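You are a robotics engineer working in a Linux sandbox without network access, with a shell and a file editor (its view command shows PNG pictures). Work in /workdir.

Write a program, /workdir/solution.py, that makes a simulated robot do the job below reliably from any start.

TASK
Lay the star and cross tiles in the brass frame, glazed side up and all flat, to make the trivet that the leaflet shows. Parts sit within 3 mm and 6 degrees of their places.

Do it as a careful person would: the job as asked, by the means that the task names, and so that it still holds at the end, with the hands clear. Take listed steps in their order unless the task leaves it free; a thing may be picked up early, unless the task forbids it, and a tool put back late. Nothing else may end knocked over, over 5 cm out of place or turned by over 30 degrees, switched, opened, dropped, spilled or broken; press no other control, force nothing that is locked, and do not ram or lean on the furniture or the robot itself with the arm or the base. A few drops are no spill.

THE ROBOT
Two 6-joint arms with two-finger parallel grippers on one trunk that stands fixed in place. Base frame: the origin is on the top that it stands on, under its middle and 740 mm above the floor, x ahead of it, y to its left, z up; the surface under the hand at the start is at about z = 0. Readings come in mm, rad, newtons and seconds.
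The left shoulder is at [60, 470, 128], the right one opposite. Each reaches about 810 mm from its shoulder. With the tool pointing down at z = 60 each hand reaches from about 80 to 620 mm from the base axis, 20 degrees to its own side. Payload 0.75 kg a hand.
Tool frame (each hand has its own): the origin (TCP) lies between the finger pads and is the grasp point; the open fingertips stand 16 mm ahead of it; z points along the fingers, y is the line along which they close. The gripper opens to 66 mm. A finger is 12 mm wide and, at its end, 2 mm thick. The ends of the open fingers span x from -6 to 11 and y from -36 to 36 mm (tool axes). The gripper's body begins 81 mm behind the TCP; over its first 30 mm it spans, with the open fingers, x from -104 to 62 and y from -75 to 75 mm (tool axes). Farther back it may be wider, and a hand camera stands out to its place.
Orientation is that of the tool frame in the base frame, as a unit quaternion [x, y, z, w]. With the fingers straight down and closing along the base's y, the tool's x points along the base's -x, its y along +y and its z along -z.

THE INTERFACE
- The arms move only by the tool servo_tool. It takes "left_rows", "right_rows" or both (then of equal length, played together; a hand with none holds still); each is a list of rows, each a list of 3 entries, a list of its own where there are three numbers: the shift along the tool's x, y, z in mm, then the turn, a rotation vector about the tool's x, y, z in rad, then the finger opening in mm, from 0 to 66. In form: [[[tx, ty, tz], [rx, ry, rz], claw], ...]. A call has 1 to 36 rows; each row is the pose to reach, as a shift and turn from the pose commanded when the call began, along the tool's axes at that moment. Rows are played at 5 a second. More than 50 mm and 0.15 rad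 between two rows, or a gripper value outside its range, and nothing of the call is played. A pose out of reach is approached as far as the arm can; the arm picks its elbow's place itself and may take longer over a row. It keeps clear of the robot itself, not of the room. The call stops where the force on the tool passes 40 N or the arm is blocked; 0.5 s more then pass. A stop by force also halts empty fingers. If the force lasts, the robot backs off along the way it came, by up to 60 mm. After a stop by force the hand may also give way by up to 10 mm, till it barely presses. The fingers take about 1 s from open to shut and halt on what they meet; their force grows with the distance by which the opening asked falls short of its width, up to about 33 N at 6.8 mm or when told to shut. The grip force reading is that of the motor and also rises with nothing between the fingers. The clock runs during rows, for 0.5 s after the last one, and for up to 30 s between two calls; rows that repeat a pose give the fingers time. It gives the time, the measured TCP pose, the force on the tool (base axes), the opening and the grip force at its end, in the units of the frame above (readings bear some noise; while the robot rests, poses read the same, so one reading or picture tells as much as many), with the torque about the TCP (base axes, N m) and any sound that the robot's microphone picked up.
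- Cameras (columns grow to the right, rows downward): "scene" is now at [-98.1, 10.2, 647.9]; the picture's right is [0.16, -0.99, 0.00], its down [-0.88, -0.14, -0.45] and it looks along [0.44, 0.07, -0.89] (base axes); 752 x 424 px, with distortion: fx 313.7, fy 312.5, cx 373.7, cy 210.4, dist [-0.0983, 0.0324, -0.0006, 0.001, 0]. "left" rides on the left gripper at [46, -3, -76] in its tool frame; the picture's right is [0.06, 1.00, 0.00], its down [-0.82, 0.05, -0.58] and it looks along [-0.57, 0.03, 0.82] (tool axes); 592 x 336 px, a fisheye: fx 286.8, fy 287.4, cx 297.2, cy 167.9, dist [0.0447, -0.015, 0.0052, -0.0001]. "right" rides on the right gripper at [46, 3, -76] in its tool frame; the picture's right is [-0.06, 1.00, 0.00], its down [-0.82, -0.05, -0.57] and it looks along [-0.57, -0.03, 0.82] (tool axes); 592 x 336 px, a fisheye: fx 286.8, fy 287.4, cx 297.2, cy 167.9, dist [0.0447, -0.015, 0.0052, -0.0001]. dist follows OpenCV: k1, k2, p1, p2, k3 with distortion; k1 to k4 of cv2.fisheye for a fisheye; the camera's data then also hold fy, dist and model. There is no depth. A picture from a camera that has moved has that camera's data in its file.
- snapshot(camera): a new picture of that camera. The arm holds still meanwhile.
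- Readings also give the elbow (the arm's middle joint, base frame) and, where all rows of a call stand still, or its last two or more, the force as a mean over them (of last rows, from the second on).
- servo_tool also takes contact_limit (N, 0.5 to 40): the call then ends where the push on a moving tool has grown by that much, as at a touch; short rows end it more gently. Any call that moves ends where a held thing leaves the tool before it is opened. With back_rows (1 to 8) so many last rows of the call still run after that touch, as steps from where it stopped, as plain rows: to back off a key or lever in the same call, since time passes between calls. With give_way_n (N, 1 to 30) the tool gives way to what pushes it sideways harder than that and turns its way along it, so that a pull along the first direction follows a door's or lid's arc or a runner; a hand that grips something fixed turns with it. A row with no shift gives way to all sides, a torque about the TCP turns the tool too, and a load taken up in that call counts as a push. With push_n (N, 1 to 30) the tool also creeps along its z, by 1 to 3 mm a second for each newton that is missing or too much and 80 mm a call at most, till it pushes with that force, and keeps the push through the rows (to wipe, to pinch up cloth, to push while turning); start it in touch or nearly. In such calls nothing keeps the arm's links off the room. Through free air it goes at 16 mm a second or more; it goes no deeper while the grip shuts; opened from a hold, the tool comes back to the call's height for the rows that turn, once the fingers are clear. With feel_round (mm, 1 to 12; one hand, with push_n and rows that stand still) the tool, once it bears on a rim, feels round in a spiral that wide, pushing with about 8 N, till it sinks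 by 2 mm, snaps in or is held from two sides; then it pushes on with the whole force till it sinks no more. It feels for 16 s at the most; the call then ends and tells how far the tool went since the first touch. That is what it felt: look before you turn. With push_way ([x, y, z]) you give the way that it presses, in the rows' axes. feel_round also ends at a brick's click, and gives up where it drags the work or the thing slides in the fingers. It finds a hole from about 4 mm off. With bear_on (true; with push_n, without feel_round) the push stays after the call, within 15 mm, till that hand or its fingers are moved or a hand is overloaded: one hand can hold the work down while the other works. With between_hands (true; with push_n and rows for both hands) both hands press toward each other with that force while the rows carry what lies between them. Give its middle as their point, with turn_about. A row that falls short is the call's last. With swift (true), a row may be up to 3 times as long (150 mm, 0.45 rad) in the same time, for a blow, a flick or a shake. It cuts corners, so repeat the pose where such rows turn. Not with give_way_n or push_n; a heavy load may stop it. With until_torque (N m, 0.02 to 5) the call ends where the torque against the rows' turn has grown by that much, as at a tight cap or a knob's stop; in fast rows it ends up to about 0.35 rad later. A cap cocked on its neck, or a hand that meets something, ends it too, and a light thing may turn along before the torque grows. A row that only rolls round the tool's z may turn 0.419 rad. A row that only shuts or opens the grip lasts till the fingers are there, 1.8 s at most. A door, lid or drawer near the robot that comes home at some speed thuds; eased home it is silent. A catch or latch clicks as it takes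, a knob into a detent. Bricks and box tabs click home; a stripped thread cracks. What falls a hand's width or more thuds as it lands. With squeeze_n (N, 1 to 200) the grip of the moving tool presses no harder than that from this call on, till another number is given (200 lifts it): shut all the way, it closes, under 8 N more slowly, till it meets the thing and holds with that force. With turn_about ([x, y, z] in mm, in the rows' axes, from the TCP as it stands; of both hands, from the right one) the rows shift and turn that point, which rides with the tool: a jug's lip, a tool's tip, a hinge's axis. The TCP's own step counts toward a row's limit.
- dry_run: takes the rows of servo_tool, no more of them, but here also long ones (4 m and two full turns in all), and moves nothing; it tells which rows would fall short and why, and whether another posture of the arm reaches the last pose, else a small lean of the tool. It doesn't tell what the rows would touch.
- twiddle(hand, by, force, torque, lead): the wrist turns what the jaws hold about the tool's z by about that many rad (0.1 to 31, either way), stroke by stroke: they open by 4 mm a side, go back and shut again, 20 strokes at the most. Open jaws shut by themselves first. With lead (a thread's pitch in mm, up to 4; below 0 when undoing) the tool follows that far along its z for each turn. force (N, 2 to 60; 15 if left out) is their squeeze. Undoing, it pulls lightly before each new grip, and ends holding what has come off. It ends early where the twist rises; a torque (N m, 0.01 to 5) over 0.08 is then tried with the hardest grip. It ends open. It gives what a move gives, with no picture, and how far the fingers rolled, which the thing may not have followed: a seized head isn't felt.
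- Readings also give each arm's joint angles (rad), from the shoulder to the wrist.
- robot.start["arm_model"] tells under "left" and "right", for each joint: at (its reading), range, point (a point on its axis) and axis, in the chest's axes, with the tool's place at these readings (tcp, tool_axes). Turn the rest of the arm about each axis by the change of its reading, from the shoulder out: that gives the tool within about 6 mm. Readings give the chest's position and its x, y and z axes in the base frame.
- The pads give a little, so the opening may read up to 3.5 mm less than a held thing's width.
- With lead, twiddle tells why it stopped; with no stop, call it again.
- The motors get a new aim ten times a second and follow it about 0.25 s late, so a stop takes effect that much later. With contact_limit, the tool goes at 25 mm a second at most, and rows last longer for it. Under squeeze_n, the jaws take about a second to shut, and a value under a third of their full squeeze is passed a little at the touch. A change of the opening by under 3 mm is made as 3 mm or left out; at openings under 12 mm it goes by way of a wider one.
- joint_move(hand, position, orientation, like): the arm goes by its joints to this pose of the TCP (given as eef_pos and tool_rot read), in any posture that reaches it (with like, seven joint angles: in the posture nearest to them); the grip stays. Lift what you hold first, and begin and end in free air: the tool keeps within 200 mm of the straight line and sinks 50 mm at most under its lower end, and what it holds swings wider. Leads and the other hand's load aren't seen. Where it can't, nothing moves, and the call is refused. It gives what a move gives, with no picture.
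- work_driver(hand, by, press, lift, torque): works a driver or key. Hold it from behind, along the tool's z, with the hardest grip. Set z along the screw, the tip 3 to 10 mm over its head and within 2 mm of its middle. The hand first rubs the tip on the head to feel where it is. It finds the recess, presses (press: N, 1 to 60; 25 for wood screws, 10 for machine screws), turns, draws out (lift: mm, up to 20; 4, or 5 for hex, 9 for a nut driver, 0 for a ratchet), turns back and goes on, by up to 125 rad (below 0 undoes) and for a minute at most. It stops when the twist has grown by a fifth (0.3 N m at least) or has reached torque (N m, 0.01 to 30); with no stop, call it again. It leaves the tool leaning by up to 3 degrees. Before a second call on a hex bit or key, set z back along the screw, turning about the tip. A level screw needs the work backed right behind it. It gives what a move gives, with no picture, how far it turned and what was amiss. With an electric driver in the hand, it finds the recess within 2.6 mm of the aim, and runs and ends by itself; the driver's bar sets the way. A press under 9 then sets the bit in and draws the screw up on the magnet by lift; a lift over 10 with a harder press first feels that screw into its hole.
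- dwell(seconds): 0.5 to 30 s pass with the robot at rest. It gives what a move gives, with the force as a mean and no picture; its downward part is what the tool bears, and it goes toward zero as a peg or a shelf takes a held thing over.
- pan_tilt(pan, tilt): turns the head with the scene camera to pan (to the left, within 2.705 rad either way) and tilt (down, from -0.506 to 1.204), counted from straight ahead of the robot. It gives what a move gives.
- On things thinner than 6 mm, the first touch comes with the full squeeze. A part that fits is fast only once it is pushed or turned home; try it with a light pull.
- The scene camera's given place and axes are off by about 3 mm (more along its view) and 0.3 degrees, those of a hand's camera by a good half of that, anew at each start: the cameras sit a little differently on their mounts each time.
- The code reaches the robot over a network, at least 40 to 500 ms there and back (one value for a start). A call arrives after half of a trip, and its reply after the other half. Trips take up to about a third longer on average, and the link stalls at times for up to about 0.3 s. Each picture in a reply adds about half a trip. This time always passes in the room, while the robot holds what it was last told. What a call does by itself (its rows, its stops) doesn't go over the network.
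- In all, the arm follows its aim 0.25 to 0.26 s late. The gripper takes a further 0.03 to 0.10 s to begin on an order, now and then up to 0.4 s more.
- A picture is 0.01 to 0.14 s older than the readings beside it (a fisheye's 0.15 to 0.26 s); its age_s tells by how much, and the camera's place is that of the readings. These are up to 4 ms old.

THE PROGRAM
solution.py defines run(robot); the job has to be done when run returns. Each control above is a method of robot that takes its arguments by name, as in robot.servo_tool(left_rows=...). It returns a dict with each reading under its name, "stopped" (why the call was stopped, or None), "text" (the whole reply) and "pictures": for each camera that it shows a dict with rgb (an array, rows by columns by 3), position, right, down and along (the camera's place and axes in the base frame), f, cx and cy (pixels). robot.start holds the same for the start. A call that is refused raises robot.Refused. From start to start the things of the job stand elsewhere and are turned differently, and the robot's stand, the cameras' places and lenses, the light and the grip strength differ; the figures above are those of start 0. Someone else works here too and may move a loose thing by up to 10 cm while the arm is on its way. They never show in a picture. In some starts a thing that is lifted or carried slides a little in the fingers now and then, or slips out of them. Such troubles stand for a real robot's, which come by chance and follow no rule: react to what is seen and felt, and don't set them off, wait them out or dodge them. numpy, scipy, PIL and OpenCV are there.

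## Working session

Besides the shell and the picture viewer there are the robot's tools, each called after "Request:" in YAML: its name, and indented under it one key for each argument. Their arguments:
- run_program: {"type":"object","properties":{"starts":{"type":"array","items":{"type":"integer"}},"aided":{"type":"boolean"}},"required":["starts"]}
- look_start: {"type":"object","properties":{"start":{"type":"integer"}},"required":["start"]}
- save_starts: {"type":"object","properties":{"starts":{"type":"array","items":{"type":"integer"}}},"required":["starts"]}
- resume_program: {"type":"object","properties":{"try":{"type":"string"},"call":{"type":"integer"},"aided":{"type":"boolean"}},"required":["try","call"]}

Start 0 reads:
time_s: 0.0
left_eef_pos: [347.7, 57.4, 212.9]
left_tool_rot: [0.003, 1.0, 0.008, -0.005]
left_ft_force: [-0.4, 0.2, 0.1]
left_wrist_torque: [-0.04, -0.02, 0.0]
left_finger_gap: 66.0
left_grasp_force: 0.1
left_joint angles: [0.962, 0.581, 0.0, 0.764, 0.0, 1.813, 0.956]
left_elbow: [183.0, 294.0, 346.0]
right_eef_pos: [387.2, -297.8, 253.5]
right_tool_rot: [-0.002, 1.0, -0.004, -0.006]
right_ft_force: [-0.6, 0.2, 0.6]
right_wrist_torque: [-0.02, 0.0, -0.01]
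right_finger_gap: 66.0
right_grasp_force: 0.1
right_joint angles: [0.483, 0.049, 0.0, 1.428, 0.0, 1.681, 0.48]
right_elbow: [125.1, -436.1, 425.1]
chest position: [0.0, 0.0, 127.9]
chest axes: [[1.0, 0.0, 0.0], [0.0, 1.0, 0.0], [0.0, 0.0, 1.0]]
head pan, tilt: [0.162, 1.105]
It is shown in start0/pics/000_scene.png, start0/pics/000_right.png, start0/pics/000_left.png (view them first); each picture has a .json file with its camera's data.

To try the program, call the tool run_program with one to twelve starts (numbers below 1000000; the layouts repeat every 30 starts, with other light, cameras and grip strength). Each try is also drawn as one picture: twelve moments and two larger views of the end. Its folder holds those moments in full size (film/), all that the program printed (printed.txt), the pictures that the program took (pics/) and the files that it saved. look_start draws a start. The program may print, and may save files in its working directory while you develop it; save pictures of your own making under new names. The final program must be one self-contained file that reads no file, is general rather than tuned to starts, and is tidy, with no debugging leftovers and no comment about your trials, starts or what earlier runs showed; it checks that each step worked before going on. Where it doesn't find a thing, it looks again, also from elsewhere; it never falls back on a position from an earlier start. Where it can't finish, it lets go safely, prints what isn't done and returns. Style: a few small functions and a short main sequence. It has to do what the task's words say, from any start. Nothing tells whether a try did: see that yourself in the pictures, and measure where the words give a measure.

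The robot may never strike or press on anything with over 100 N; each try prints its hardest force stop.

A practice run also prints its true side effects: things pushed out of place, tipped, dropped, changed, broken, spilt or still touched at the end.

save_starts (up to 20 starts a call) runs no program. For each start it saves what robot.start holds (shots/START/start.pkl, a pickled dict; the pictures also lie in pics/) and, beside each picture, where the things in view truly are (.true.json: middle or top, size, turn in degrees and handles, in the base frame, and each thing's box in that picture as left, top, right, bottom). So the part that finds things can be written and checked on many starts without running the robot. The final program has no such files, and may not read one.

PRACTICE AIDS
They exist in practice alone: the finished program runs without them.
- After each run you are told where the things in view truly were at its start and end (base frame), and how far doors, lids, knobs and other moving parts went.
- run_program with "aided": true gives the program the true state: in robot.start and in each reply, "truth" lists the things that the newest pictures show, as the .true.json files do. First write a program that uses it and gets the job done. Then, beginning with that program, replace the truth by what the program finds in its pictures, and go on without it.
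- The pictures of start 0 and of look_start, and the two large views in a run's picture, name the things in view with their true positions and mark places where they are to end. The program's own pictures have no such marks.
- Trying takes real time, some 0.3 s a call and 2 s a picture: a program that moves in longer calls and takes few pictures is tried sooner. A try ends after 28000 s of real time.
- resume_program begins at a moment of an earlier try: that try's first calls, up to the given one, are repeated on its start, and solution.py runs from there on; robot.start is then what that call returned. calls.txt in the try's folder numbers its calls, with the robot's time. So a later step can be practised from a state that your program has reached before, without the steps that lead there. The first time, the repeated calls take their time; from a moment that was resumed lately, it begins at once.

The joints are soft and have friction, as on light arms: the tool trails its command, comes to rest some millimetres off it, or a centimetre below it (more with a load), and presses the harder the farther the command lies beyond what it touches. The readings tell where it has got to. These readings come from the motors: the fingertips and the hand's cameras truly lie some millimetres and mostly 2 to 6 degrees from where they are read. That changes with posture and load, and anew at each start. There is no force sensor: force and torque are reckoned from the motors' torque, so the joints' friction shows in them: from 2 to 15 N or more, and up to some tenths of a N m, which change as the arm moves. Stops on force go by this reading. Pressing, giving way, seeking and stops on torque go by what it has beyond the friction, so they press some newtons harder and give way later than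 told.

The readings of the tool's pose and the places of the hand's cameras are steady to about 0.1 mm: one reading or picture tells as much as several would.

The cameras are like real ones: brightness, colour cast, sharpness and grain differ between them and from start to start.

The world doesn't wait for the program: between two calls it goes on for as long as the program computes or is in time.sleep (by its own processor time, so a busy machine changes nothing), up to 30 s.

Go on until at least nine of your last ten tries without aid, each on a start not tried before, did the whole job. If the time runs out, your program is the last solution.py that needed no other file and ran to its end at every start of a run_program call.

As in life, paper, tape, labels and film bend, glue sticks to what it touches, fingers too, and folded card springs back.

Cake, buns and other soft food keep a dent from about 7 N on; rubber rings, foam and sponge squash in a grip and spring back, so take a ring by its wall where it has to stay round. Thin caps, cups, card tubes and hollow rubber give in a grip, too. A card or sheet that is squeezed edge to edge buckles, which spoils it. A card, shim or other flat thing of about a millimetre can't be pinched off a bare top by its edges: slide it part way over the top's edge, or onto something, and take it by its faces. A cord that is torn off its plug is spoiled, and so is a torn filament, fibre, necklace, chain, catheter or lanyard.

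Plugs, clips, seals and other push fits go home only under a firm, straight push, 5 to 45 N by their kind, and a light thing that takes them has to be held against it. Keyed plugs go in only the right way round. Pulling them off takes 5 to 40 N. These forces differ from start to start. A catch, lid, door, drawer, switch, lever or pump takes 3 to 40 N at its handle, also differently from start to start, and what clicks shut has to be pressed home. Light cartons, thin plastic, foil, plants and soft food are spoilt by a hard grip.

```bash
cd /workdir; ls -laR . | head -50; cat start0/pics/*.json; nproc; free -g; python3 -V
```

```text
.:
total 16
drwxr-xr-x  4 agent agent 4096 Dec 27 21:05 .
drwxr-xr-x 22 root  root  4096 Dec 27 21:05 ..
drwxr-xr-x  2 agent agent 4096 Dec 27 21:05 pics
drwxr-xr-x  3 agent agent 4096 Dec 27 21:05 start0

./pics:
total 8
drwxr-xr-x 2 agent agent 4096 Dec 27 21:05 .
drwxr-xr-x 4 agent agent 4096 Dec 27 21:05 ..

./start0:
total 12
drwxr-xr-x 3 agent agent 4096 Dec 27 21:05 .
drwxr-xr-x 4 agent agent 4096 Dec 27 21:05 ..
drwxr-xr-x 2 agent agent 4096 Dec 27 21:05 pics

./start0/pics:
total 1112
drwxr-xr-x 2 agent agent   4096 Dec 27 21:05 .
drwxr-xr-x 3 agent agent   4096 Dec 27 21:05 ..
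-rw-r--r-- 1 agent agent    269 Jan  1  1970 000_left.json
-rw-r--r-- 1 agent agent 298580 Jan  1  1970 000_left.png
-rw-r--r-- 1 agent agent    274 Jan  1  1970 000_right.json
-rw-r--r-- 1 agent agent 326556 Jan  1  1970 000_right.png
-rw-r--r-- 1 agent agent    271 Jan  1  1970 000_scene.json
-rw-r--r-- 1 agent agent 487953 Jan  1  1970 000_scene.png
{"position": [301.9, 53.4, 289.4], "right": [-0.0545, 0.9984, 0.0166], "down": [0.8226, 0.0355, 0.5675], "along": [0.566, 0.0446, -0.8232], "f": 286.8, "cx": 297.2, "cy": 167.9, "fy": 287.4, "dist": [0.0447, -0.015, 0.0052, -0.0001], "model": "fisheye", "age_s": 0.183}{"position": [340.9, -294.3, 330.4], "right": [0.0568, 0.9984, -0.0074], "down": [0.8238, -0.0427, 0.5653], "along": [0.5641, -0.0382, -0.8249], "f": 286.8, "cx": 297.2, "cy": 167.9, "fy": 287.4, "dist": [0.0447, -0.015, 0.0052, -0.0001], "model": "fisheye", "age_s": 0.189}{"position": [-98.1, 10.2, 647.9], "right": [0.1612, -0.9869, 0.0], "down": [-0.8817, -0.144, -0.4493], "along": [0.4434, 0.0724, -0.8934], "f": 313.7, "cx": 373.7, "cy": 210.4, "fy": 312.5, "dist": [-0.0983, 0.0324, -0.0006, 0.001, 0], "model": "radial", "age_s": 0.031}2
               total        used        free      shared  buff/cache   available
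Mem:               3           0           3           0           0           3
Swap:              0           0           0
Python 3.13.15
```

View /workdir/start0/pics/000_scene.png

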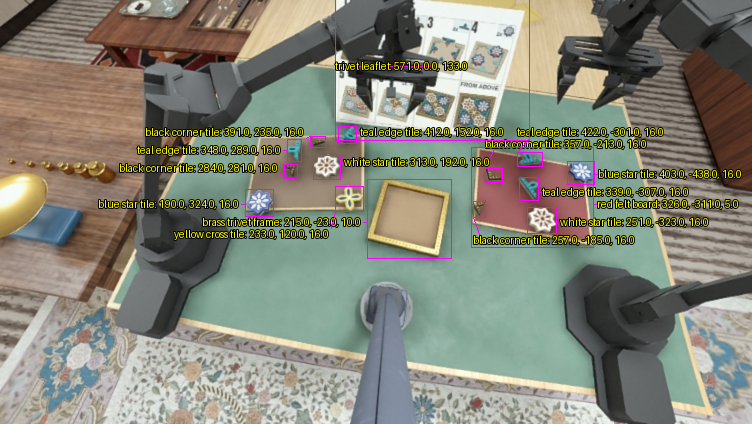

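View /workdir/start0/pics/000_left.png

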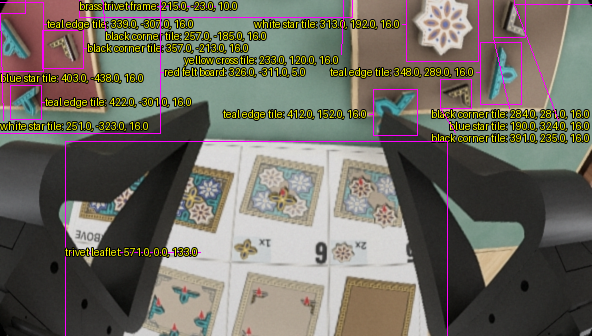

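View /workdir/start0/pics/000_right.png

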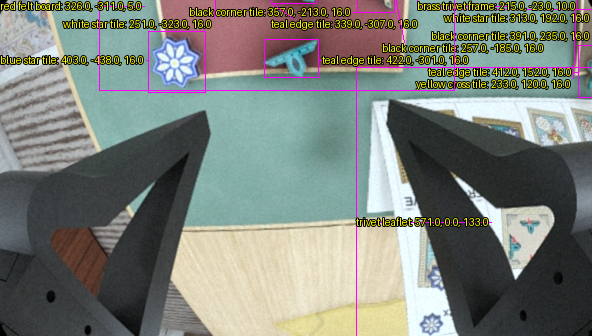

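Request:
save_starts:
  starts: [0,1,2,3,4,5,6,7,8,9,10,11,12,13,14,15,16,17,18,19]

```text
shots/0: start.pkl, pics/000_scene.true.json, pics/000_right.true.json, pics/000_left.true.json
shots/1: start.pkl, pics/000_scene.true.json, pics/000_right.true.json, pics/000_left.true.json
shots/2: start.pkl, pics/000_scene.true.json, pics/000_right.true.json, pics/000_left.true.json
shots/3: start.pkl, pics/000_scene.true.json, pics/000_right.true.json, pics/000_left.true.json
shots/4: start.pkl, pics/000_scene.true.json, pics/000_right.true.json, pics/000_left.true.json
shots/5: start.pkl, pics/000_scene.true.json, pics/000_right.true.json, pics/000_left.true.json
shots/6: start.pkl, pics/000_scene.true.json, pics/000_right.true.json, pics/000_left.true.json
shots/7: start.pkl, pics/000_scene.true.json, pics/000_right.true.json, pics/000_left.true.json
shots/8: start.pkl, pics/000_scene.true.json, pics/000_right.true.json, pics/000_left.true.json
shots/9: start.pkl, pics/000_scene.true.json, pics/000_right.true.json, pics/000_left.true.json
shots/10: start.pkl, pics/000_scene.true.json, pics/000_right.true.json, pics/000_left.true.json
shots/11: start.pkl, pics/000_scene.true.json, pics/000_right.true.json, pics/000_left.true.json
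shots/12: start.pkl, pics/000_scene.true.json, pics/000_right.true.json, pics/000_left.true.json
shots/13: start.pkl, pics/000_scene.true.json, pics/000_right.true.json, pics/000_left.true.json
shots/14: start.pkl, pics/000_scene.true.json, pics/000_right.true.json, pics/000_left.true.json
shots/15: start.pkl, pics/000_scene.true.json, pics/000_right.true.json, pics/000_left.true.json
shots/16: start.pkl, pics/000_scene.true.json, pics/000_right.true.json, pics/000_left.true.json
shots/17: start.pkl, pics/000_scene.true.json, pics/000_right.true.json, pics/000_left.true.json
shots/18: start.pkl, pics/000_scene.true.json, pics/000_right.true.json, pics/000_left.true.json
shots/19: start.pkl, pics/000_scene.true.json, pics/000_right.true.json, pics/000_left.true.json
```

Request:
look_start:
  start: 1

```text
time_s: 0.0
left_eef_pos: [353.5, 222.1, 215.0]
left_tool_rot: [0.002, 1.0, 0.005, -0.005]
left_ft_force: [-0.4, 0.1, 0.7]
left_wrist_torque: [-0.03, 0.0, 0.01]
left_finger_gap: 66.0
left_grasp_force: 0.0
left_joint angles: [0.702, 0.093, 0.0, 1.499, 0.0, 1.566, 0.698]
left_elbow: [127.1, 414.1, 420.8]
right_eef_pos: [326.8, -133.0, 214.2]
right_tool_rot: [-0.002, 1.0, -0.006, -0.005]
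right_ft_force: [0.4, 0.6, 0.3]
right_wrist_torque: [0.02, -0.01, -0.02]
right_finger_gap: 66.0
right_grasp_force: 0.2
right_joint angles: [0.901, 0.255, 0.0, 1.281, 0.0, 1.623, 0.897]
right_elbow: [142.9, -365.8, 403.1]
chest position: [0.3, 0.2, 127.9]
chest axes: [[1.0, 0.0, 0.0], [0.0, 1.0, 0.0], [0.0, 0.0, 1.0]]
head pan, tilt: [-0.019, 0.956]
pictures: runs/002_start1/pics/000_scene.png, runs/002_start1/pics/000_right.png, runs/002_start1/pics/000_left.png
```

Request:
save_starts:
  starts: [20,21,22,23,24,25,26,27,28,29]

```text
shots/20: start.pkl, pics/000_scene.true.json, pics/000_right.true.json, pics/000_left.true.json
shots/21: start.pkl, pics/000_scene.true.json, pics/000_right.true.json, pics/000_left.true.json
shots/22: start.pkl, pics/000_scene.true.json, pics/000_right.true.json, pics/000_left.true.json
shots/23: start.pkl, pics/000_scene.true.json, pics/000_right.true.json, pics/000_left.true.json
shots/24: start.pkl, pics/000_scene.true.json, pics/000_right.true.json, pics/000_left.true.json
shots/25: start.pkl, pics/000_scene.true.json, pics/000_right.true.json, pics/000_left.true.json
shots/26: start.pkl, pics/000_scene.true.json, pics/000_right.true.json, pics/000_left.true.json
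shots/27: start.pkl, pics/000_scene.true.json, pics/000_right.true.json, pics/000_left.true.json
shots/28: start.pkl, pics/000_scene.true.json, pics/000_right.true.json, pics/000_left.true.json
shots/29: start.pkl, pics/000_scene.true.json, pics/000_right.true.json, pics/000_left.true.json
```

```bash
cd /workdir; ls -R shots/0 runs; cat shots/0/pics/000_scene.true.json; python3 -c "
import pickle
d=pickle.load(open('shots/0/start.pkl','rb'))
for k,v in d.items():
    if k=='pictures':
        for c,p in v.items(): print(c,{a:(b if a!='rgb' else b.shape) for a,b in p.items()})
    else: print(k,repr(v))
"; pip list 2>/dev/null
```

```text
runs:
002_start1

runs/002_start1:
pics

runs/002_start1/pics:
000_left.json
000_left.png
000_right.json
000_right.png
000_scene.json
000_scene.png

shots/0:
pics
start.pkl

shots/0/pics:
000_left.json
000_left.png
000_left.true.json
000_right.json
000_right.png
000_right.true.json
000_scene.json
000_scene.png
000_scene.true.json
{"time_s": 0.0, "things": [{"name": "brass trivet frame", "centre": [215.0, -23.0, 10.0], "size": [160.0, 160.0, 19.0], "yaw": -96.0, "tilt": 0, "foot_top_z": [0.0, 19.0], "box": [367, 179, 451, 258]}, {"name": "black corner tile", "centre": [284.0, 281.0, 16.0], "size": [31.0, 31.0, 14.0], "yaw": 90.0, "tilt": 0, "foot_top_z": [9.0, 23.0], "box": [284, 164, 297, 178]}, {"name": "teal edge tile", "centre": [348.0, 289.0, 16.0], "size": [64.0, 32.0, 14.0], "yaw": 10.0, "tilt": 0, "foot_top_z": [9.0, 23.0], "box": [287, 139, 301, 161]}, {"name": "blue star tile", "centre": [190.0, 324.0, 16.0], "size": [65.0, 65.0, 14.0], "yaw": -118.0, "tilt": 0, "foot_top_z": [9.0, 23.0], "box": [245, 189, 273, 216]}, {"name": "black corner tile", "centre": [357.0, -213.0, 16.0], "size": [31.0, 31.0, 14.0], "yaw": -78.0, "tilt":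 0, "foot_top_z": [9.0, 23.0], "box": [485, 168, 502, 182]}, {"name": "teal edge tile", "centre": [339.0, -307.0, 16.0], "size": [64.0, 32.0, 14.0], "yaw": -147.0, "tilt": 0, "foot_top_z": [9.0, 23.0], "box": [519, 177, 538, 200]}, {"name": "white star tile", "centre": [313.0, 192.0, 16.0], "size": [65.0, 65.0, 14.0], "yaw": -173.0, "tilt": 0, "foot_top_z": [9.0, 23.0], "box": [313, 155, 340, 179]}, {"name": "black corner tile", "centre": [391.0, 235.0, 16.0], "size": [31.0, 31.0, 14.0], "yaw": -60.0, "tilt": 0, "foot_top_z": [9.0, 23.0], "box": [310, 136, 325, 147]}, {"name": "teal edge tile", "centre": [412.0, 152.0, 16.0], "size": [64.0, 32.0, 14.0], "yaw": 154.0, "tilt": 0, "foot_top_z": [9.0, 23.0], "box": [338, 126, 356, 143]}, {"name": "blue star tile", "centre": [403.0, -438.0, 16.0], "size": [65.0, 65.0, 14.0], "yaw": -39.0, "tilt": 0, "foot_top_z": [9.0, 23.0], "box": [567, 161, 594, 184]}, {"name": "black corner tile", "centre": [257.0, -185.0, 16.0], "size": [31.0, 31.0, 14.0], "yaw": -153.0, "tilt": 0, "foot_top_z": [9.0, 23.0], "box": [473, 201, 485, 217]}, {"name": "teal edge tile", "centre": [422.0, -301.0, 16.0], "size": [64.0, 32.0, 14.0], "yaw": -72.0, "tilt": 0, "foot_top_z": [9.0, 23.0], "box": [517, 152, 542, 166]}, {"name": "white star tile", "centre": [251.0, -323.0, 16.0], "size": [65.0, 65.0, 14.0], "yaw": 73.0, "tilt": 0, "foot_top_z": [9.0, 23.0], "box": [527, 207, 556, 233]}, {"name": "yellow cross tile", "centre": [233.0, 120.0, 16.0], "size": [65.0, 65.0, 14.0], "yaw": -74.0, "tilt": 0, "foot_top_z": [9.0, 23.0], "box": [335, 186, 363, 211]}, {"name": "red felt board", "centre": [326.0, -311.0, 5.0], "size": [280.0, 220.0, 9.0], "yaw": -93.0, "tilt": 0, "foot_top_z": [0.0, 9.0], "box": [471, 147, 593, 247]}, {"name": "trivet leaflet", "centre":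 [571.0, 0.0, 133.0], "size": [420.0, 193.0, 265.0], "yaw": -89.0, "tilt": 0, "foot_top_z": [0.0, 265.0], "box": [335, -7, 529, 140]}]}stopped None
text 'time_s: 0.0\nleft_eef_pos: [347.7, 57.4, 212.9]\nleft_tool_rot: [0.003, 1.0, 0.008, -0.005]\nleft_ft_force: [-0.4, 0.2, 0.1]\nleft_wrist_torque: [-0.04, -0.02, 0.0]\nleft_finger_gap: 66.0\nleft_grasp_force: 0.1\nleft_joint angles: [0.962, 0.581, 0.0, 0.764, 0.0, 1.813, 0.956]\nleft_elbow: [183.0, 294.0, 346.0]\nright_eef_pos: [387.2, -297.8, 253.5]\nright_tool_rot: [-0.002, 1.0, -0.004, -0.006]\nright_ft_force: [-0.6, 0.2, 0.6]\nright_wrist_torque: [-0.02, 0.0, -0.01]\nright_finger_gap: 66.0\nright_grasp_force: 0.1\nright_joint angles: [0.483, 0.049, 0.0, 1.428, 0.0, 1.681, 0.48]\nright_elbow: [125.1, -436.1, 425.1]\nchest position: [0.0, 0.0, 127.9]\nchest axes: [[1.0, 0.0, 0.0], [0.0, 1.0, 0.0], [0.0, 0.0, 1.0]]\nhead pan, tilt: [0.162, 1.105]'
time_s 0.0
left_eef_pos [347.7, 57.4, 212.9]
left_tool_rot [0.003, 1.0, 0.008, -0.005]
left_ft_force [-0.4, 0.2, 0.1]
left_wrist_torque [-0.04, -0.02, 0.0]
left_finger_gap 66.0
left_grasp_force 0.1
left_joint angles [0.962, 0.581, 0.0, 0.764, 0.0, 1.813, 0.956]
left_elbow [183.0, 294.0, 346.0]
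right_eef_pos [387.2, -297.8, 253.5]
right_tool_rot [-0.002, 1.0, -0.004, -0.006]
right_ft_force [-0.6, 0.2, 0.6]
right_wrist_torque [-0.02, 0.0, -0.01]
right_finger_gap 66.0
right_grasp_force 0.1
right_joint angles [0.483, 0.049, 0.0, 1.428, 0.0, 1.681, 0.48]
right_elbow [125.1, -436.1, 425.1]
chest position [0.0, 0.0, 127.9]
chest axes [[1.0, 0.0, 0.0], [0.0, 1.0, 0.0], [0.0, 0.0, 1.0]]
head pan, tilt [0.162, 1.105]
scene {'position': array([-98.1,  10.2, 647.9]), 'right': array([ 0.1612, -0.9869,  0.    ]), 'down': array([-0.8817, -0.144 , -0.4493]), 'along': array([ 0.4434,  0.0724, -0.8934]), 'f': 313.7, 'cx': 373.7, 'cy': 210.4, 'fy': 312.5, 'dist': array([-0.0983,  0.0324, -0.0006,  0.001 ,  0.    ]), 'model': 'radial', 'age_s': 0.031, 'rgb': (424, 752, 3)}
right {'position': array([ 340.9, -294.3,  330.4]), 'right': array([ 0.0568,  0.9984, -0.0074]), 'down': array([ 0.8238, -0.0427,  0.5653]), 'along': array([ 0.5641, -0.0382, -0.8249]), 'f': 286.8, 'cx': 297.2, 'cy': 167.9, 'fy': 287.4, 'dist': array([ 0.0447, -0.015 ,  0.0052, -0.0001]), 'model': 'fisheye', 'age_s': 0.189, 'rgb': (336, 592, 3)}
left {'position': array([301.9,  53.4, 289.4]), 'right': array([-0.0545,  0.9984,  0.0166]), 'down': array([0.8226, 0.0355, 0.5675]), 'along': array([ 0.566 ,  0.0446, -0.8232]), 'f': 286.8, 'cx': 297.2, 'cy': 167.9, 'fy': 287.4, 'dist': array([ 0.0447, -0.015 ,  0.0052, -0.0001]), 'model': 'fisheye', 'age_s': 0.183, 'rgb': (336, 592, 3)}
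arm_model {'left': {'at': [0.96237, 0.58154, 0.0, 0.76533, 0.00017, 1.81392, 0.95679], 'range': [[-3.05433, 3.05433], [-1.81514, 1.22173], [0.0, 0.0], [0.03491, 3.10669], [-3.05433, 3.05433], [-1.8326, 2.19911], [-3.05433, 3.05433]], 'point': [[60.0, 470.0, -48.0], [60.0, 470.0, 0.0], [60.0, 470.0, 0.0], [182.6, 293.9, 218.0], [294.1, 133.9, 262.4], [349.8, 53.9, 284.6], [348.7, 55.6, 179.9]], 'axis': [[0.0, 0.0, -1.0], [0.8205, 0.5716, 0.0], [0.0, 0.0, 0.0], [0.8205, 0.5716, 0.0], [-0.5573, 0.8, -0.2221], [0.8206, 0.5716, -0.0002], [0.0111, -0.0156, 0.9998]], 'slides': [False, False, False, False, False, False, False], 'tcp': [347.7, 57.1, 84.9], 'tool_axes': [[-0.9999, 0.0048, 0.0104], [0.005, 0.9999, 0.0156], [-0.0103, 0.0156, -0.9998]]}, 'right': {'at': [0.48415, 0.04817, 0.0, 1.4275, 0.00017, 1.68075, 0.48031], 'range': [[-3.05433, 3.05433], [-1.81514, 1.22173], [0.0, 0.0], [0.03491, 3.10669], [-3.05433, 3.05433], [-1.8326, 2.19911], [-3.05433, 3.05433]], 'point': [[60.0, -470.0, -48.0], [60.0, -470.0, 0.0], [60.0, -470.0, 0.0], [125.4, -435.6, 296.8], [301.7, -342.9, 315.8], [389.8, -296.5, 325.3], [388.4, -297.3, 220.5]], 'axis': [[0.0, 0.0, 1.0], [-0.4655, 0.885, 0.0], [0.0, 0.0, 0.0], [-0.4655, 0.885, 0.0], [0.881, 0.4634, 0.0949], [-0.4655, 0.885, 0.0002], [-0.0133, -0.0068, -0.9999]], 'slides': [False, False, False, False, False, False, False], 'tcp': [387.2, -297.9, 125.5], 'tool_axes': [[-0.9999, -0.0031, 0.0126], [-0.0032, 1.0, -0.0067], [-0.0125, -0.0068, -0.9999]]}}
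```

View /workdir/runs/002_start1/pics/000_scene.png

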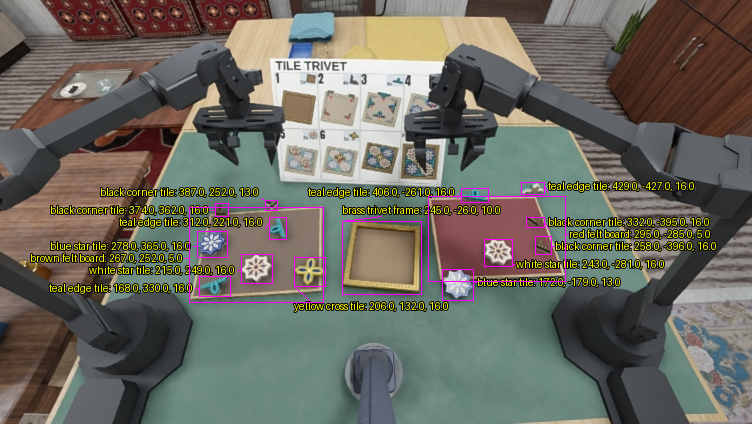

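```bash
cd /workdir; cat > /tmp/t.py <<'E'
import json,glob
for s in range(30):
    T={}
    for c in ['scene','left','right']:
        for t in json.load(open(f'shots/{s}/pics/000_{c}.true.json'))['things']:
            T[(t['name'],tuple(t['centre']))]=t
    print('---',s,len([k for k in T if 'tile' in k[0]]))
    for k,t in sorted(T.items()):
        if 'tile' in k[0] and t['tilt']==0 and t['centre'][2]==16: continue
        print('  ',t['name'],t['centre'],t['size'],t['yaw'],t['tilt'],t['foot_top_z'],{a:b for a,b in t.items() if a not in('name','centre','size','yaw','tilt','foot_top_z','box')})
E
python3 /tmp/t.py
```

```text
--- 0 13
   brass trivet frame [215.0, -23.0, 10.0] [160.0, 160.0, 19.0] -96.0 0 [0.0, 19.0] {}
   red felt board [326.0, -311.0, 5.0] [280.0, 220.0, 9.0] -93.0 0 [0.0, 9.0] {}
   trivet leaflet [571.0, 0.0, 133.0] [420.0, 193.0, 265.0] -89.0 0 [0.0, 265.0] {}
--- 1 13
   black corner tile [387.0, 252.0, 13.0] [31.0, 31.0, 14.0] 82.0 29 [-1.0, 27.0] {}
   blue star tile [172.0, -179.0, 13.0] [65.0, 65.0, 14.0] 120.0 13 [-3.0, 30.0] {}
   brass trivet frame [245.0, -26.0, 10.0] [160.0, 160.0, 19.0] -7.0 0 [0.0, 19.0] {}
   brown felt board [267.0, 252.0, 5.0] [280.0, 220.0, 9.0] -86.0 0 [0.0, 9.0] {}
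   red felt board [295.0, -285.0, 5.0] [280.0, 220.0, 9.0] -90.0 0 [0.0, 9.0] {}
   teal edge tile [429.0, -427.0, 16.0] [64.0, 32.0, 14.0] 94.0 90 [0.0, 32.0] {}
--- 2 13
   blue star tile [169.0, -211.0, 13.0] [65.0, 65.0, 14.0] -102.0 12 [-2.0, 28.0] {}
   blue star tile [255.0, 400.0, 13.0] [65.0, 65.0, 14.0] -175.0 12 [-1.0, 27.0] {}
   brass trivet frame [260.0, -30.0, 10.0] [160.0, 160.0, 19.0] -88.0 0 [0.0, 19.0] {}
   brown felt board [295.0, 245.0, 5.0] [280.0, 220.0, 9.0] -90.0 0 [0.0, 9.0] {}
   teal edge tile [416.0, 276.0, 11.0] [64.0, 32.0, 14.0] -40.0 28 [-11.0, 33.0] {}
   trivet leaflet [575.0, 10.0, 133.0] [420.0, 193.0, 265.0] -92.0 0 [0.0, 265.0] {}
   white star tile [226.0, -430.0, 14.0] [65.0, 65.0, 14.0] 122.0 15 [-4.0, 32.0] {}
--- 3 13
   blue star tile [240.0, 398.0, 14.0] [65.0, 65.0, 14.0] -51.0 13 [-3.0, 30.0] {}
   brass trivet frame [280.0, -29.0, 10.0] [160.0, 160.0, 19.0] 8.0 0 [0.0, 19.0] {}
   brown felt board [299.0, 250.0, 5.0] [280.0, 220.0, 9.0] -87.0 0 [0.0, 9.0] {}
   teal edge tile [175.0, -179.0, 16.0] [64.0, 32.0, 14.0] -102.0 90 [0.0, 32.0] {}
   teal edge tile [418.0, 401.0, 7.0] [64.0, 32.0, 14.0] 48.0 0 [0.0, 14.0] {}
   trivet leaflet [562.0, 92.0, 133.0] [420.0, 193.0, 265.0] -87.0 0 [0.0, 265.0] {}
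--- 4 13
   black corner tile [236.0, 410.0, 7.0] [31.0, 31.0, 14.0] 62.0 0 [0.0, 14.0] {}
   black corner tile [428.0, -322.0, 7.0] [31.0, 31.0, 14.0] -31.0 0 [0.0, 14.0] {}
   blue star tile [406.0, -434.0, 13.0] [65.0, 65.0, 14.0] 11.0 13 [-3.0, 29.0] {}
   brass trivet frame [261.0, -25.0, 10.0] [160.0, 160.0, 19.0] -83.0 0 [0.0, 19.0] {}
   brown felt board [295.0, 245.0, 5.0] [280.0, 220.0, 9.0] -90.0 0 [0.0, 9.0] {}
   red felt board [290.0, -280.0, 5.0] [280.0, 220.0, 9.0] -91.0 0 [0.0, 9.0] {}
   teal edge tile [276.0, -429.0, 14.0] [64.0, 32.0, 14.0] -54.0 13 [-1.0, 29.0] {}
   teal edge tile [426.0, -231.0, 7.0] [64.0, 32.0, 14.0] -92.0 0 [0.0, 14.0] {}
--- 5 13
   blue star tile [203.0, 394.0, 13.0] [65.0, 65.0, 14.0] -51.0 12 [-3.0, 29.0] {}
   brass trivet frame [346.0, -43.0, 10.0] [160.0, 160.0, 19.0] -92.0 0 [0.0, 19.0] {}
   brown felt board [306.0, 235.0, 5.0] [280.0, 220.0, 9.0] -92.0 0 [0.0, 9.0] {}
   trivet leaflet [561.0, 17.0, 133.0] [420.0, 193.0, 265.0] -92.0 0 [0.0, 265.0] {}
   white star tile [263.0, -432.0, 14.0] [65.0, 65.0, 14.0] -154.0 15 [-4.0, 32.0] {}
--- 6 13
   black corner tile [230.0, -437.0, 12.0] [31.0, 31.0, 14.0] -84.0 22 [-1.0, 25.0] {}
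   blue star tile [168.0, 351.0, 13.0] [65.0, 65.0, 14.0] 57.0 12 [-3.0, 30.0] {}
   brass trivet frame [265.0, -38.0, 10.0] [160.0, 160.0, 19.0] -89.0 0 [0.0, 19.0] {}
   red felt board [295.0, -285.0, 5.0] [280.0, 220.0, 9.0] -90.0 0 [0.0, 9.0] {}
   teal edge tile [411.0, 204.0, 11.0] [64.0, 32.0, 14.0] -22.0 25 [-10.0, 31.0] {}
   trivet leaflet [576.0, -64.0, 133.0] [420.0, 193.0, 265.0] -92.0 0 [0.0, 265.0] {}
   white star tile [330.0, 397.0, 15.0] [65.0, 65.0, 14.0] -156.0 17 [-4.0, 34.0] {}
--- 7 13
   black corner tile [263.0, -130.0, 16.0] [31.0, 31.0, 14.0] -151.0 74 [-1.0, 33.0] {}
   black corner tile [424.0, 221.0, 16.0] [31.0, 31.0, 14.0] 90.0 90 [0.0, 31.0] {}
   black corner tile [429.0, 282.0, 16.0] [31.0, 31.0, 14.0] -117.0 90 [0.0, 31.0] {}
   brass trivet frame [247.0, -11.0, 10.0] [160.0, 160.0, 19.0] -88.0 0 [0.0, 19.0] {}
   brown felt board [295.0, 245.0, 5.0] [280.0, 220.0, 9.0] -90.0 0 [0.0, 9.0] {}
   red felt board [290.0, -278.0, 5.0] [280.0, 220.0, 9.0] -86.0 0 [0.0, 9.0] {}
   teal edge tile [406.0, -279.0, 15.0] [64.0, 32.0, 14.0] 174.0 15 [-1.0, 30.0] {}
   teal edge tile [422.0, 359.0, 10.0] [64.0, 32.0, 14.0] -7.0 20 [-8.0, 28.0] {}
--- 8 13
   black corner tile [422.0, -235.0, 0.0] [31.0, 31.0, 14.0] -110.0 90 [-22.0, 22.0] {}
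   blue star tile [198.0, 389.0, 14.0] [65.0, 65.0, 14.0] 179.0 14 [-1.0, 28.0] {}
   brass trivet frame [203.0, 1.0, 10.0] [160.0, 160.0, 19.0] -1.0 0 [0.0, 19.0] {}
   brown felt board [284.0, 240.0, 5.0] [280.0, 220.0, 9.0] -90.0 0 [0.0, 9.0] {}
   red felt board [288.0, -264.0, 5.0] [280.0, 220.0, 9.0] -95.0 0 [0.0, 9.0] {}
   white star tile [172.0, 244.0, 16.0] [65.0, 65.0, 14.0] 19.0 18 [-4.0, 35.0] {}
--- 9 13
   black corner tile [166.0, -158.0, 11.0] [31.0, 31.0, 14.0] 92.0 21 [-1.0, 23.0] {}
   black corner tile [409.0, 399.0, 7.0] [31.0, 31.0, 14.0] -6.0 0 [0.0, 14.0] {}
   blue star tile [378.0, -430.0, 13.0] [65.0, 65.0, 14.0] -108.0 12 [-3.0, 29.0] {}
   brass trivet frame [257.0, -12.0, 10.0] [160.0, 160.0, 19.0] 101.0 0 [0.0, 19.0] {}
   brown felt board [277.0, 253.0, 5.0] [280.0, 220.0, 9.0] -91.0 0 [0.0, 9.0] {}
   red felt board [294.0, -277.0, 5.0] [280.0, 220.0, 9.0] -89.0 0 [0.0, 9.0] {}
   white star tile [179.0, -234.0, 15.0] [65.0, 65.0, 14.0] 4.0 16 [-1.0, 31.0] {}
   yellow cross tile [306.0, 400.0, 14.0] [65.0, 65.0, 14.0] -172.0 14 [-2.0, 30.0] {}
--- 10 13
   black corner tile [420.0, -126.0, 7.0] [31.0, 31.0, 14.0] 35.0 0 [0.0, 14.0] {}
   blue star tile [191.0, -276.0, 14.0] [65.0, 65.0, 14.0] -58.0 14 [-4.0, 32.0] {}
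   brass trivet frame [250.0, -13.0, 10.0] [160.0, 160.0, 19.0] -83.0 0 [0.0, 19.0] {}
   brown felt board [295.0, 245.0, 5.0] [280.0, 220.0, 9.0] -90.0 0 [0.0, 9.0] {}
   red felt board [309.0, -297.0, 5.0] [280.0, 220.0, 9.0] -93.0 0 [0.0, 9.0] {}
   teal edge tile [346.0, 396.0, 12.0] [64.0, 32.0, 14.0] 1.0 24 [-1.0, 25.0] {}
   teal edge tile [424.0, -364.0, 14.0] [64.0, 32.0, 14.0] -2.0 15 [-1.0, 29.0] {}
--- 11 13
   black corner tile [200.0, -123.0, 16.0] [31.0, 31.0, 14.0] -172.0 90 [0.0, 31.0] {}
   black corner tile [405.0, 385.0, 7.0] [31.0, 31.0, 14.0] 114.0 0 [0.0, 14.0] {}
   black corner tile [420.0, 286.0, 7.0] [31.0, 31.0, 14.0] -137.0 0 [0.0, 14.0] {}
   brass trivet frame [228.0, -17.0, 10.0] [160.0, 160.0, 19.0] -96.0 0 [0.0, 19.0] {}
   brown felt board [278.0, 243.0, 5.0] [280.0, 220.0, 9.0] -93.0 0 [0.0, 9.0] {}
   red felt board [298.0, -269.0, 5.0] [280.0, 220.0, 9.0] -86.0 0 [0.0, 9.0] {}
   teal edge tile [404.0, 111.0, 16.0] [64.0, 32.0, 14.0] 92.0 90 [0.0, 32.0] {}
   teal edge tile [413.0, -194.0, 12.0] [64.0, 32.0, 14.0] 95.0 24 [-1.0, 25.0] {}
   white star tile [254.0, -418.0, 15.0] [65.0, 65.0, 14.0] 105.0 16 [-2.0, 32.0] {}
--- 12 13
   black corner tile [419.0, 147.0, 7.0] [31.0, 31.0, 14.0] 145.0 0 [0.0, 14.0] {}
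   blue star tile [678.0, 120.0, 13.0] [65.0, 65.0, 14.0] 14.0 13 [-2.0, 29.0] {}
   brass trivet frame [537.0, -32.0, 10.0] [160.0, 160.0, 19.0] -83.0 0 [0.0, 19.0] {}
   brown felt board [556.0, -302.0, 5.0] [280.0, 220.0, 9.0] 89.0 0 [0.0, 9.0] {}
   teal edge tile [435.0, 380.0, 11.0] [64.0, 32.0, 14.0] 13.0 30 [-12.0, 34.0] {}
   teal edge tile [437.0, -167.0, 12.0] [64.0, 32.0, 14.0] -84.0 24 [-1.0, 25.0] {}
   trivet leaflet [270.0, -35.0, 133.0] [420.0, 193.0, 265.0] 91.0 0 [0.0, 265.0] {}
   white star tile [616.0, 386.0, 14.0] [65.0, 65.0, 14.0] 27.0 14 [-3.0, 31.0] {}
--- 13 13
   black corner tile [403.0, -202.0, 16.0] [31.0, 31.0, 14.0] 169.0 90 [0.0, 31.0] {}
   black corner tile [403.0, 405.0, 16.0] [31.0, 31.0, 14.0] 137.0 90 [0.0, 31.0] {}
   brass trivet frame [265.0, -28.0, 10.0] [160.0, 160.0, 19.0] -97.0 0 [0.0, 19.0] {}
   brown felt board [295.0, 245.0, 5.0] [280.0, 220.0, 9.0] -90.0 0 [0.0, 9.0] {}
   red felt board [278.0, -283.0, 5.0] [280.0, 220.0, 9.0] -87.0 0 [0.0, 9.0] {}
   teal edge tile [407.0, -368.0, 11.0] [64.0, 32.0, 14.0] -86.0 19 [-1.0, 23.0] {}
   teal edge tile [416.0, 215.0, 12.0] [64.0, 32.0, 14.0] -85.0 24 [-2.0, 26.0] {}
   white star tile [224.0, -441.0, 13.0] [65.0, 65.0, 14.0] -158.0 12 [-3.0, 28.0] {}
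--- 14 13
   black corner tile [176.0, 137.0, 13.0] [31.0, 31.0, 14.0] 2.0 26 [-1.0, 26.0] {}
   black corner tile [429.0, -251.0, 7.0] [31.0, 31.0, 14.0] -73.0 0 [0.0, 14.0] {}
   brass trivet frame [252.0, -15.0, 10.0] [160.0, 160.0, 19.0] 110.0 0 [0.0, 19.0] {}
   brown felt board [295.0, 245.0, 5.0] [280.0, 220.0, 9.0] -90.0 0 [0.0, 9.0] {}
   red felt board [295.0, -285.0, 5.0] [280.0, 220.0, 9.0] -90.0 0 [0.0, 9.0] {}
   teal edge tile [415.0, 254.0, 14.0] [64.0, 32.0, 14.0] 13.0 13 [-1.0, 29.0] {}
   teal edge tile [421.0, -144.0, 10.0] [64.0, 32.0, 14.0] -124.0 22 [-9.0, 29.0] {}
--- 15 13
   black corner tile [159.0, 235.0, 16.0] [31.0, 31.0, 14.0] -111.0 90 [0.0, 31.0] {}
   black corner tile [340.0, -122.0, 16.0] [31.0, 31.0, 14.0] -77.0 90 [0.0, 31.0] {}
   black corner tile [357.0, -445.0, 0.0] [31.0, 31.0, 14.0] -169.0 90 [-22.0, 22.0] {}
   brass trivet frame [219.0, -7.0, 10.0] [160.0, 160.0, 19.0] -99.0 0 [0.0, 19.0] {}
   red felt board [292.0, -288.0, 5.0] [280.0, 220.0, 9.0] -87.0 0 [0.0, 9.0] {}
   teal edge tile [421.0, -299.0, 10.0] [64.0, 32.0, 14.0] -149.0 20 [-8.0, 28.0] {}
   trivet leaflet [587.0, -54.0, 133.0] [420.0, 193.0, 265.0] -90.0 0 [0.0, 265.0] {}
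   yellow cross tile [181.0, 164.0, 14.0] [65.0, 65.0, 14.0] 98.0 14 [0.0, 29.0] {}
--- 16 13
   black corner tile [321.0, -441.0, 11.0] [31.0, 31.0, 14.0] -95.0 21 [-2.0, 23.0] {}
   brass trivet frame [215.0, -20.0, 10.0] [160.0, 160.0, 19.0] -90.0 0 [0.0, 19.0] {}
   brown felt board [245.0, 245.0, 5.0] [280.0, 220.0, 9.0] -90.0 0 [0.0, 9.0] {}
   teal edge tile [361.0, 128.0, 14.0] [64.0, 32.0, 14.0] -166.0 19 [-3.0, 32.0] {}
   trivet leaflet [520.0, -28.0, 133.0] [420.0, 193.0, 265.0] -87.0 0 [0.0, 265.0] {}
--- 17 13
   blue star tile [169.0, -251.0, 13.0] [65.0, 65.0, 14.0] -72.0 13 [-2.0, 29.0] {}
   blue star tile [258.0, 401.0, 13.0] [65.0, 65.0, 14.0] 119.0 12 [-3.0, 29.0] {}
   brass trivet frame [347.0, -30.0, 10.0] [160.0, 160.0, 19.0] -179.0 0 [0.0, 19.0] {}
   brown felt board [295.0, 245.0, 5.0] [280.0, 220.0, 9.0] -90.0 0 [0.0, 9.0] {}
   red felt board [294.0, -279.0, 5.0] [280.0, 220.0, 9.0] -87.0 0 [0.0, 9.0] {}
   teal edge tile [363.0, -431.0, 11.0] [64.0, 32.0, 14.0] -151.0 25 [-10.0, 31.0] {}
   teal edge tile [414.0, -271.0, 11.0] [64.0, 32.0, 14.0] -44.0 30 [-12.0, 34.0] {}
   teal edge tile [424.0, 150.0, 7.0] [64.0, 32.0, 14.0] 92.0 0 [0.0, 14.0] {}
   yellow cross tile [175.0, 87.0, 7.0] [65.0, 65.0, 14.0] 17.0 0 [0.0, 14.0] {}
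--- 18 13
   black corner tile [340.0, 105.0, 16.0] [31.0, 31.0, 14.0] 2.0 90 [0.0, 31.0] {}
   brass trivet frame [207.0, -37.0, 10.0] [160.0, 160.0, 19.0] 4.0 0 [0.0, 19.0] {}
   brown felt board [297.0, 269.0, 5.0] [280.0, 220.0, 9.0] -92.0 0 [0.0, 9.0] {}
   red felt board [295.0, -285.0, 5.0] [280.0, 220.0, 9.0] -90.0 0 [0.0, 9.0] {}
   teal edge tile [311.0, -445.0, 10.0] [64.0, 32.0, 14.0] 107.0 19 [-8.0, 27.0] {}
   teal edge tile [427.0, 271.0, 16.0] [64.0, 32.0, 14.0] 102.0 90 [0.0, 32.0] {}
--- 19 13
   black corner tile [190.0, 416.0, 5.0] [31.0, 31.0, 14.0] 129.0 34 [-13.0, 23.0] {}
   black corner tile [410.0, -389.0, 0.0] [31.0, 31.0, 14.0] -94.0 90 [-22.0, 22.0] {}
   blue star tile [180.0, -147.0, 16.0] [65.0, 65.0, 14.0] -98.0 17 [-2.0, 33.0] {}
   blue star tile [294.0, 441.0, 14.0] [65.0, 65.0, 14.0] -145.0 13 [-3.0, 30.0] {}
   brass trivet frame [317.0, 19.0, 10.0] [160.0, 160.0, 19.0] 166.0 0 [0.0, 19.0] {}
   red felt board [288.0, -257.0, 5.0] [280.0, 220.0, 9.0] -92.0 0 [0.0, 9.0] {}
   trivet leaflet [581.0, 66.0, 133.0] [420.0, 193.0, 265.0] -88.0 0 [0.0, 265.0] {}
   white star tile [411.0, 440.0, 14.0] [65.0, 65.0, 14.0] -45.0 14 [-4.0, 32.0] {}
--- 20 13
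   black corner tile [157.0, 265.0, 7.0] [31.0, 31.0, 14.0] 99.0 0 [0.0, 14.0] {}
   black corner tile [357.0, -438.0, 0.0] [31.0, 31.0, 14.0] -165.0 90 [-22.0, 22.0] {}
   blue star tile [198.0, 387.0, 13.0] [65.0, 65.0, 14.0] 54.0 11 [-3.0, 28.0] {}
   brass trivet frame [336.0, -37.0, 10.0] [160.0, 160.0, 19.0] 179.0 0 [0.0, 19.0] {}
   brown felt board [288.0, 234.0, 5.0] [280.0, 220.0, 9.0] -87.0 0 [0.0, 9.0] {}
   teal edge tile [164.0, 94.0, 7.0] [64.0, 32.0, 14.0] 87.0 0 [0.0, 14.0] {}
   trivet leaflet [562.0, 11.0, 133.0] [420.0, 193.0, 265.0] -97.0 0 [0.0, 265.0] {}
   white star tile [276.0, -436.0, 13.0] [65.0, 65.0, 14.0] -73.0 12 [-2.0, 28.0] {}
--- 21 13
   black corner tile [341.0, -454.0, 16.0] [31.0, 31.0, 14.0] -67.0 90 [0.0, 31.0] {}
   brass trivet frame [341.0, -31.0, 10.0] [160.0, 160.0, 19.0] 102.0 0 [0.0, 19.0] {}
   brown felt board [298.0, 265.0, 5.0] [280.0, 220.0, 9.0] -91.0 0 [0.0, 9.0] {}
   teal edge tile [413.0, 172.0, 14.0] [64.0, 32.0, 14.0] -9.0 16 [-2.0, 30.0] {}
   trivet leaflet [569.0, -81.0, 133.0] [420.0, 193.0, 265.0] -91.0 0 [0.0, 265.0] {}
--- 22 13
   black corner tile [358.0, 65.0, 7.0] [31.0, 31.0, 14.0] -4.0 180 [0.0, 14.0] {}
   black corner tile [428.0, 137.0, 7.0] [31.0, 31.0, 14.0] -21.0 0 [0.0, 14.0] {}
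   brass trivet frame [240.0, 1.0, 10.0] [160.0, 160.0, 19.0] -86.0 0 [0.0, 19.0] {}
   brown felt board [276.0, 251.0, 5.0] [280.0, 220.0, 9.0] -90.0 0 [0.0, 9.0] {}
   teal edge tile [405.0, 290.0, 9.0] [64.0, 32.0, 14.0] -98.0 14 [-6.0, 24.0] {}
   trivet leaflet [556.0, -117.0, 133.0] [420.0, 193.0, 265.0] -89.0 0 [0.0, 265.0] {}
   white star tile [180.0, -162.0, 15.0] [65.0, 65.0, 14.0] -137.0 15 [-4.0, 33.0] {}
--- 23 13
   brass trivet frame [230.0, -22.0, 10.0] [160.0, 160.0, 19.0] -78.0 0 [0.0, 19.0] {}
   brown felt board [295.0, 245.0, 5.0] [280.0, 220.0, 9.0] -90.0 0 [0.0, 9.0] {}
   red felt board [315.0, -285.0, 5.0] [280.0, 220.0, 9.0] -97.0 0 [0.0, 9.0] {}
   white star tile [171.0, 241.0, 13.0] [65.0, 65.0, 14.0] -118.0 12 [-3.0, 29.0] {}
   white star tile [269.0, -434.0, 13.0] [65.0, 65.0, 14.0] -59.0 12 [-3.0, 30.0] {}
--- 24 13
   black corner tile [304.0, -148.0, 11.0] [31.0, 31.0, 14.0] -39.0 30 [-4.0, 26.0] {}
   brass trivet frame [244.0, -12.0, 10.0] [160.0, 160.0, 19.0] -174.0 0 [0.0, 19.0] {}
   brown felt board [283.0, 239.0, 5.0] [280.0, 220.0, 9.0] -87.0 0 [0.0, 9.0] {}
   red felt board [311.0, -291.0, 5.0] [280.0, 220.0, 9.0] -93.0 0 [0.0, 9.0] {}
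   teal edge tile [385.0, 98.0, 14.0] [64.0, 32.0, 14.0] 113.0 20 [-4.0, 33.0] {}
--- 25 13
   black corner tile [125.0, -258.0, 0.0] [31.0, 31.0, 14.0] 97.0 90 [-22.0, 22.0] {}
   blue star tile [124.0, 290.0, 14.0] [65.0, 65.0, 14.0] -75.0 13 [-2.0, 29.0] {}
   brass trivet frame [197.0, -70.0, 10.0] [160.0, 160.0, 19.0] -95.0 0 [0.0, 19.0] {}
   red felt board [268.0, -354.0, 5.0] [280.0, 220.0, 9.0] -82.0 0 [0.0, 9.0] {}
   trivet leaflet [523.0, -23.0, 133.0] [420.0, 193.0, 265.0] -92.0 0 [0.0, 265.0] {}
--- 26 13
   black corner tile [409.0, -75.0, 1.0] [31.0, 31.0, 14.0] -22.0 74 [-23.0, 24.0] {}
   black corner tile [424.0, 259.0, 12.0] [31.0, 31.0, 14.0] 22.0 20 [-1.0, 26.0] {}
   blue star tile [245.0, 437.0, 14.0] [65.0, 65.0, 14.0] 160.0 15 [-3.0, 32.0] {}
   brass trivet frame [250.0, 46.0, 10.0] [160.0, 160.0, 19.0] 90.0 0 [0.0, 19.0] {}
   brown felt board [302.0, 289.0, 5.0] [280.0, 220.0, 9.0] -90.0 0 [0.0, 9.0] {}
   red felt board [299.0, -235.0, 5.0] [280.0, 220.0, 9.0] -86.0 0 [0.0, 9.0] {}
   white star tile [239.0, -385.0, 15.0] [65.0, 65.0, 14.0] -118.0 15 [-4.0, 33.0] {}
   yellow cross tile [175.0, 186.0, 13.0] [65.0, 65.0, 14.0] 18.0 12 [-2.0, 28.0] {}
--- 27 13
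   black corner tile [416.0, 188.0, 16.0] [31.0, 31.0, 14.0] -119.0 90 [0.0, 31.0] {}
   black corner tile [429.0, -303.0, 0.0] [31.0, 31.0, 14.0] 80.0 90 [-22.0, 22.0] {}
   black corner tile [446.0, -232.0, 13.0] [31.0, 31.0, 14.0] -8.0 29 [-1.0, 27.0] {}
   brass trivet frame [645.0, -21.0, 10.0] [160.0, 160.0, 19.0] -19.0 0 [0.0, 19.0] {}
   brown felt board [553.0, -306.0, 5.0] [280.0, 220.0, 9.0] 82.0 0 [0.0, 9.0] {}
   teal edge tile [423.0, 264.0, 16.0] [64.0, 32.0, 14.0] -75.0 90 [0.0, 32.0] {}
   trivet leaflet [268.0, 20.0, 133.0] [420.0, 193.0, 265.0] 91.0 0 [0.0, 265.0] {}
   yellow cross tile [674.0, -342.0, 13.0] [65.0, 65.0, 14.0] -73.0 13 [-3.0, 29.0] {}
--- 28 13
   black corner tile [418.0, -295.0, 12.0] [31.0, 31.0, 14.0] -98.0 21 [-1.0, 24.0] {}
   black corner tile [426.0, -438.0, 7.0] [31.0, 31.0, 14.0] -96.0 0 [0.0, 14.0] {}
   brass trivet frame [289.0, -72.0, 10.0] [160.0, 160.0, 19.0] -88.0 0 [0.0, 19.0] {}
   brown felt board [284.0, 196.0, 5.0] [280.0, 220.0, 9.0] -92.0 0 [0.0, 9.0] {}
   red felt board [295.0, -335.0, 5.0] [280.0, 220.0, 9.0] -90.0 0 [0.0, 9.0] {}
   teal edge tile [333.0, -485.0, 14.0] [64.0, 32.0, 14.0] 76.0 13 [-1.0, 29.0] {}
--- 29 13
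   black corner tile [333.0, 401.0, 16.0] [31.0, 31.0, 14.0] -50.0 90 [0.0, 31.0] {}
   black corner tile [418.0, -399.0, 16.0] [31.0, 31.0, 14.0] 89.0 90 [0.0, 31.0] {}
   blue star tile [234.0, 384.0, 14.0] [65.0, 65.0, 14.0] -105.0 14 [-2.0, 30.0] {}
   brass trivet frame [295.0, -16.0, 10.0] [160.0, 160.0, 19.0] 10.0 0 [0.0, 19.0] {}
   brown felt board [292.0, 234.0, 5.0] [280.0, 220.0, 9.0] -90.0 0 [0.0, 9.0] {}
   red felt board [291.0, -280.0, 5.0] [280.0, 220.0, 9.0] -93.0 0 [0.0, 9.0] {}
   teal edge tile [416.0, 163.0, 11.0] [64.0, 32.0, 14.0] -115.0 26 [-11.0, 32.0] {}
```

```bash
cd /workdir; mkdir -p v; cat > /tmp/m.py <<'E'
import pickle,cv2,numpy as np
for g in range(5):
    ims=[]
    for s in range(g*6,g*6+6):
        d=pickle.load(open(f'shots/{s}/start.pkl','rb'))
        im=d['pictures']['scene']['rgb'][:,:,::-1].copy()
        cv2.putText(im,str(s),(5,25),0,0.9,(0,0,255),2)
        ims.append(im)
    cv2.imwrite(f'v/g{g}.png',np.vstack([np.hstack(ims[i:i+2]) for i in (0,2,4)]))
E
python3 /tmp/m.py
```

```text
(no output)
```

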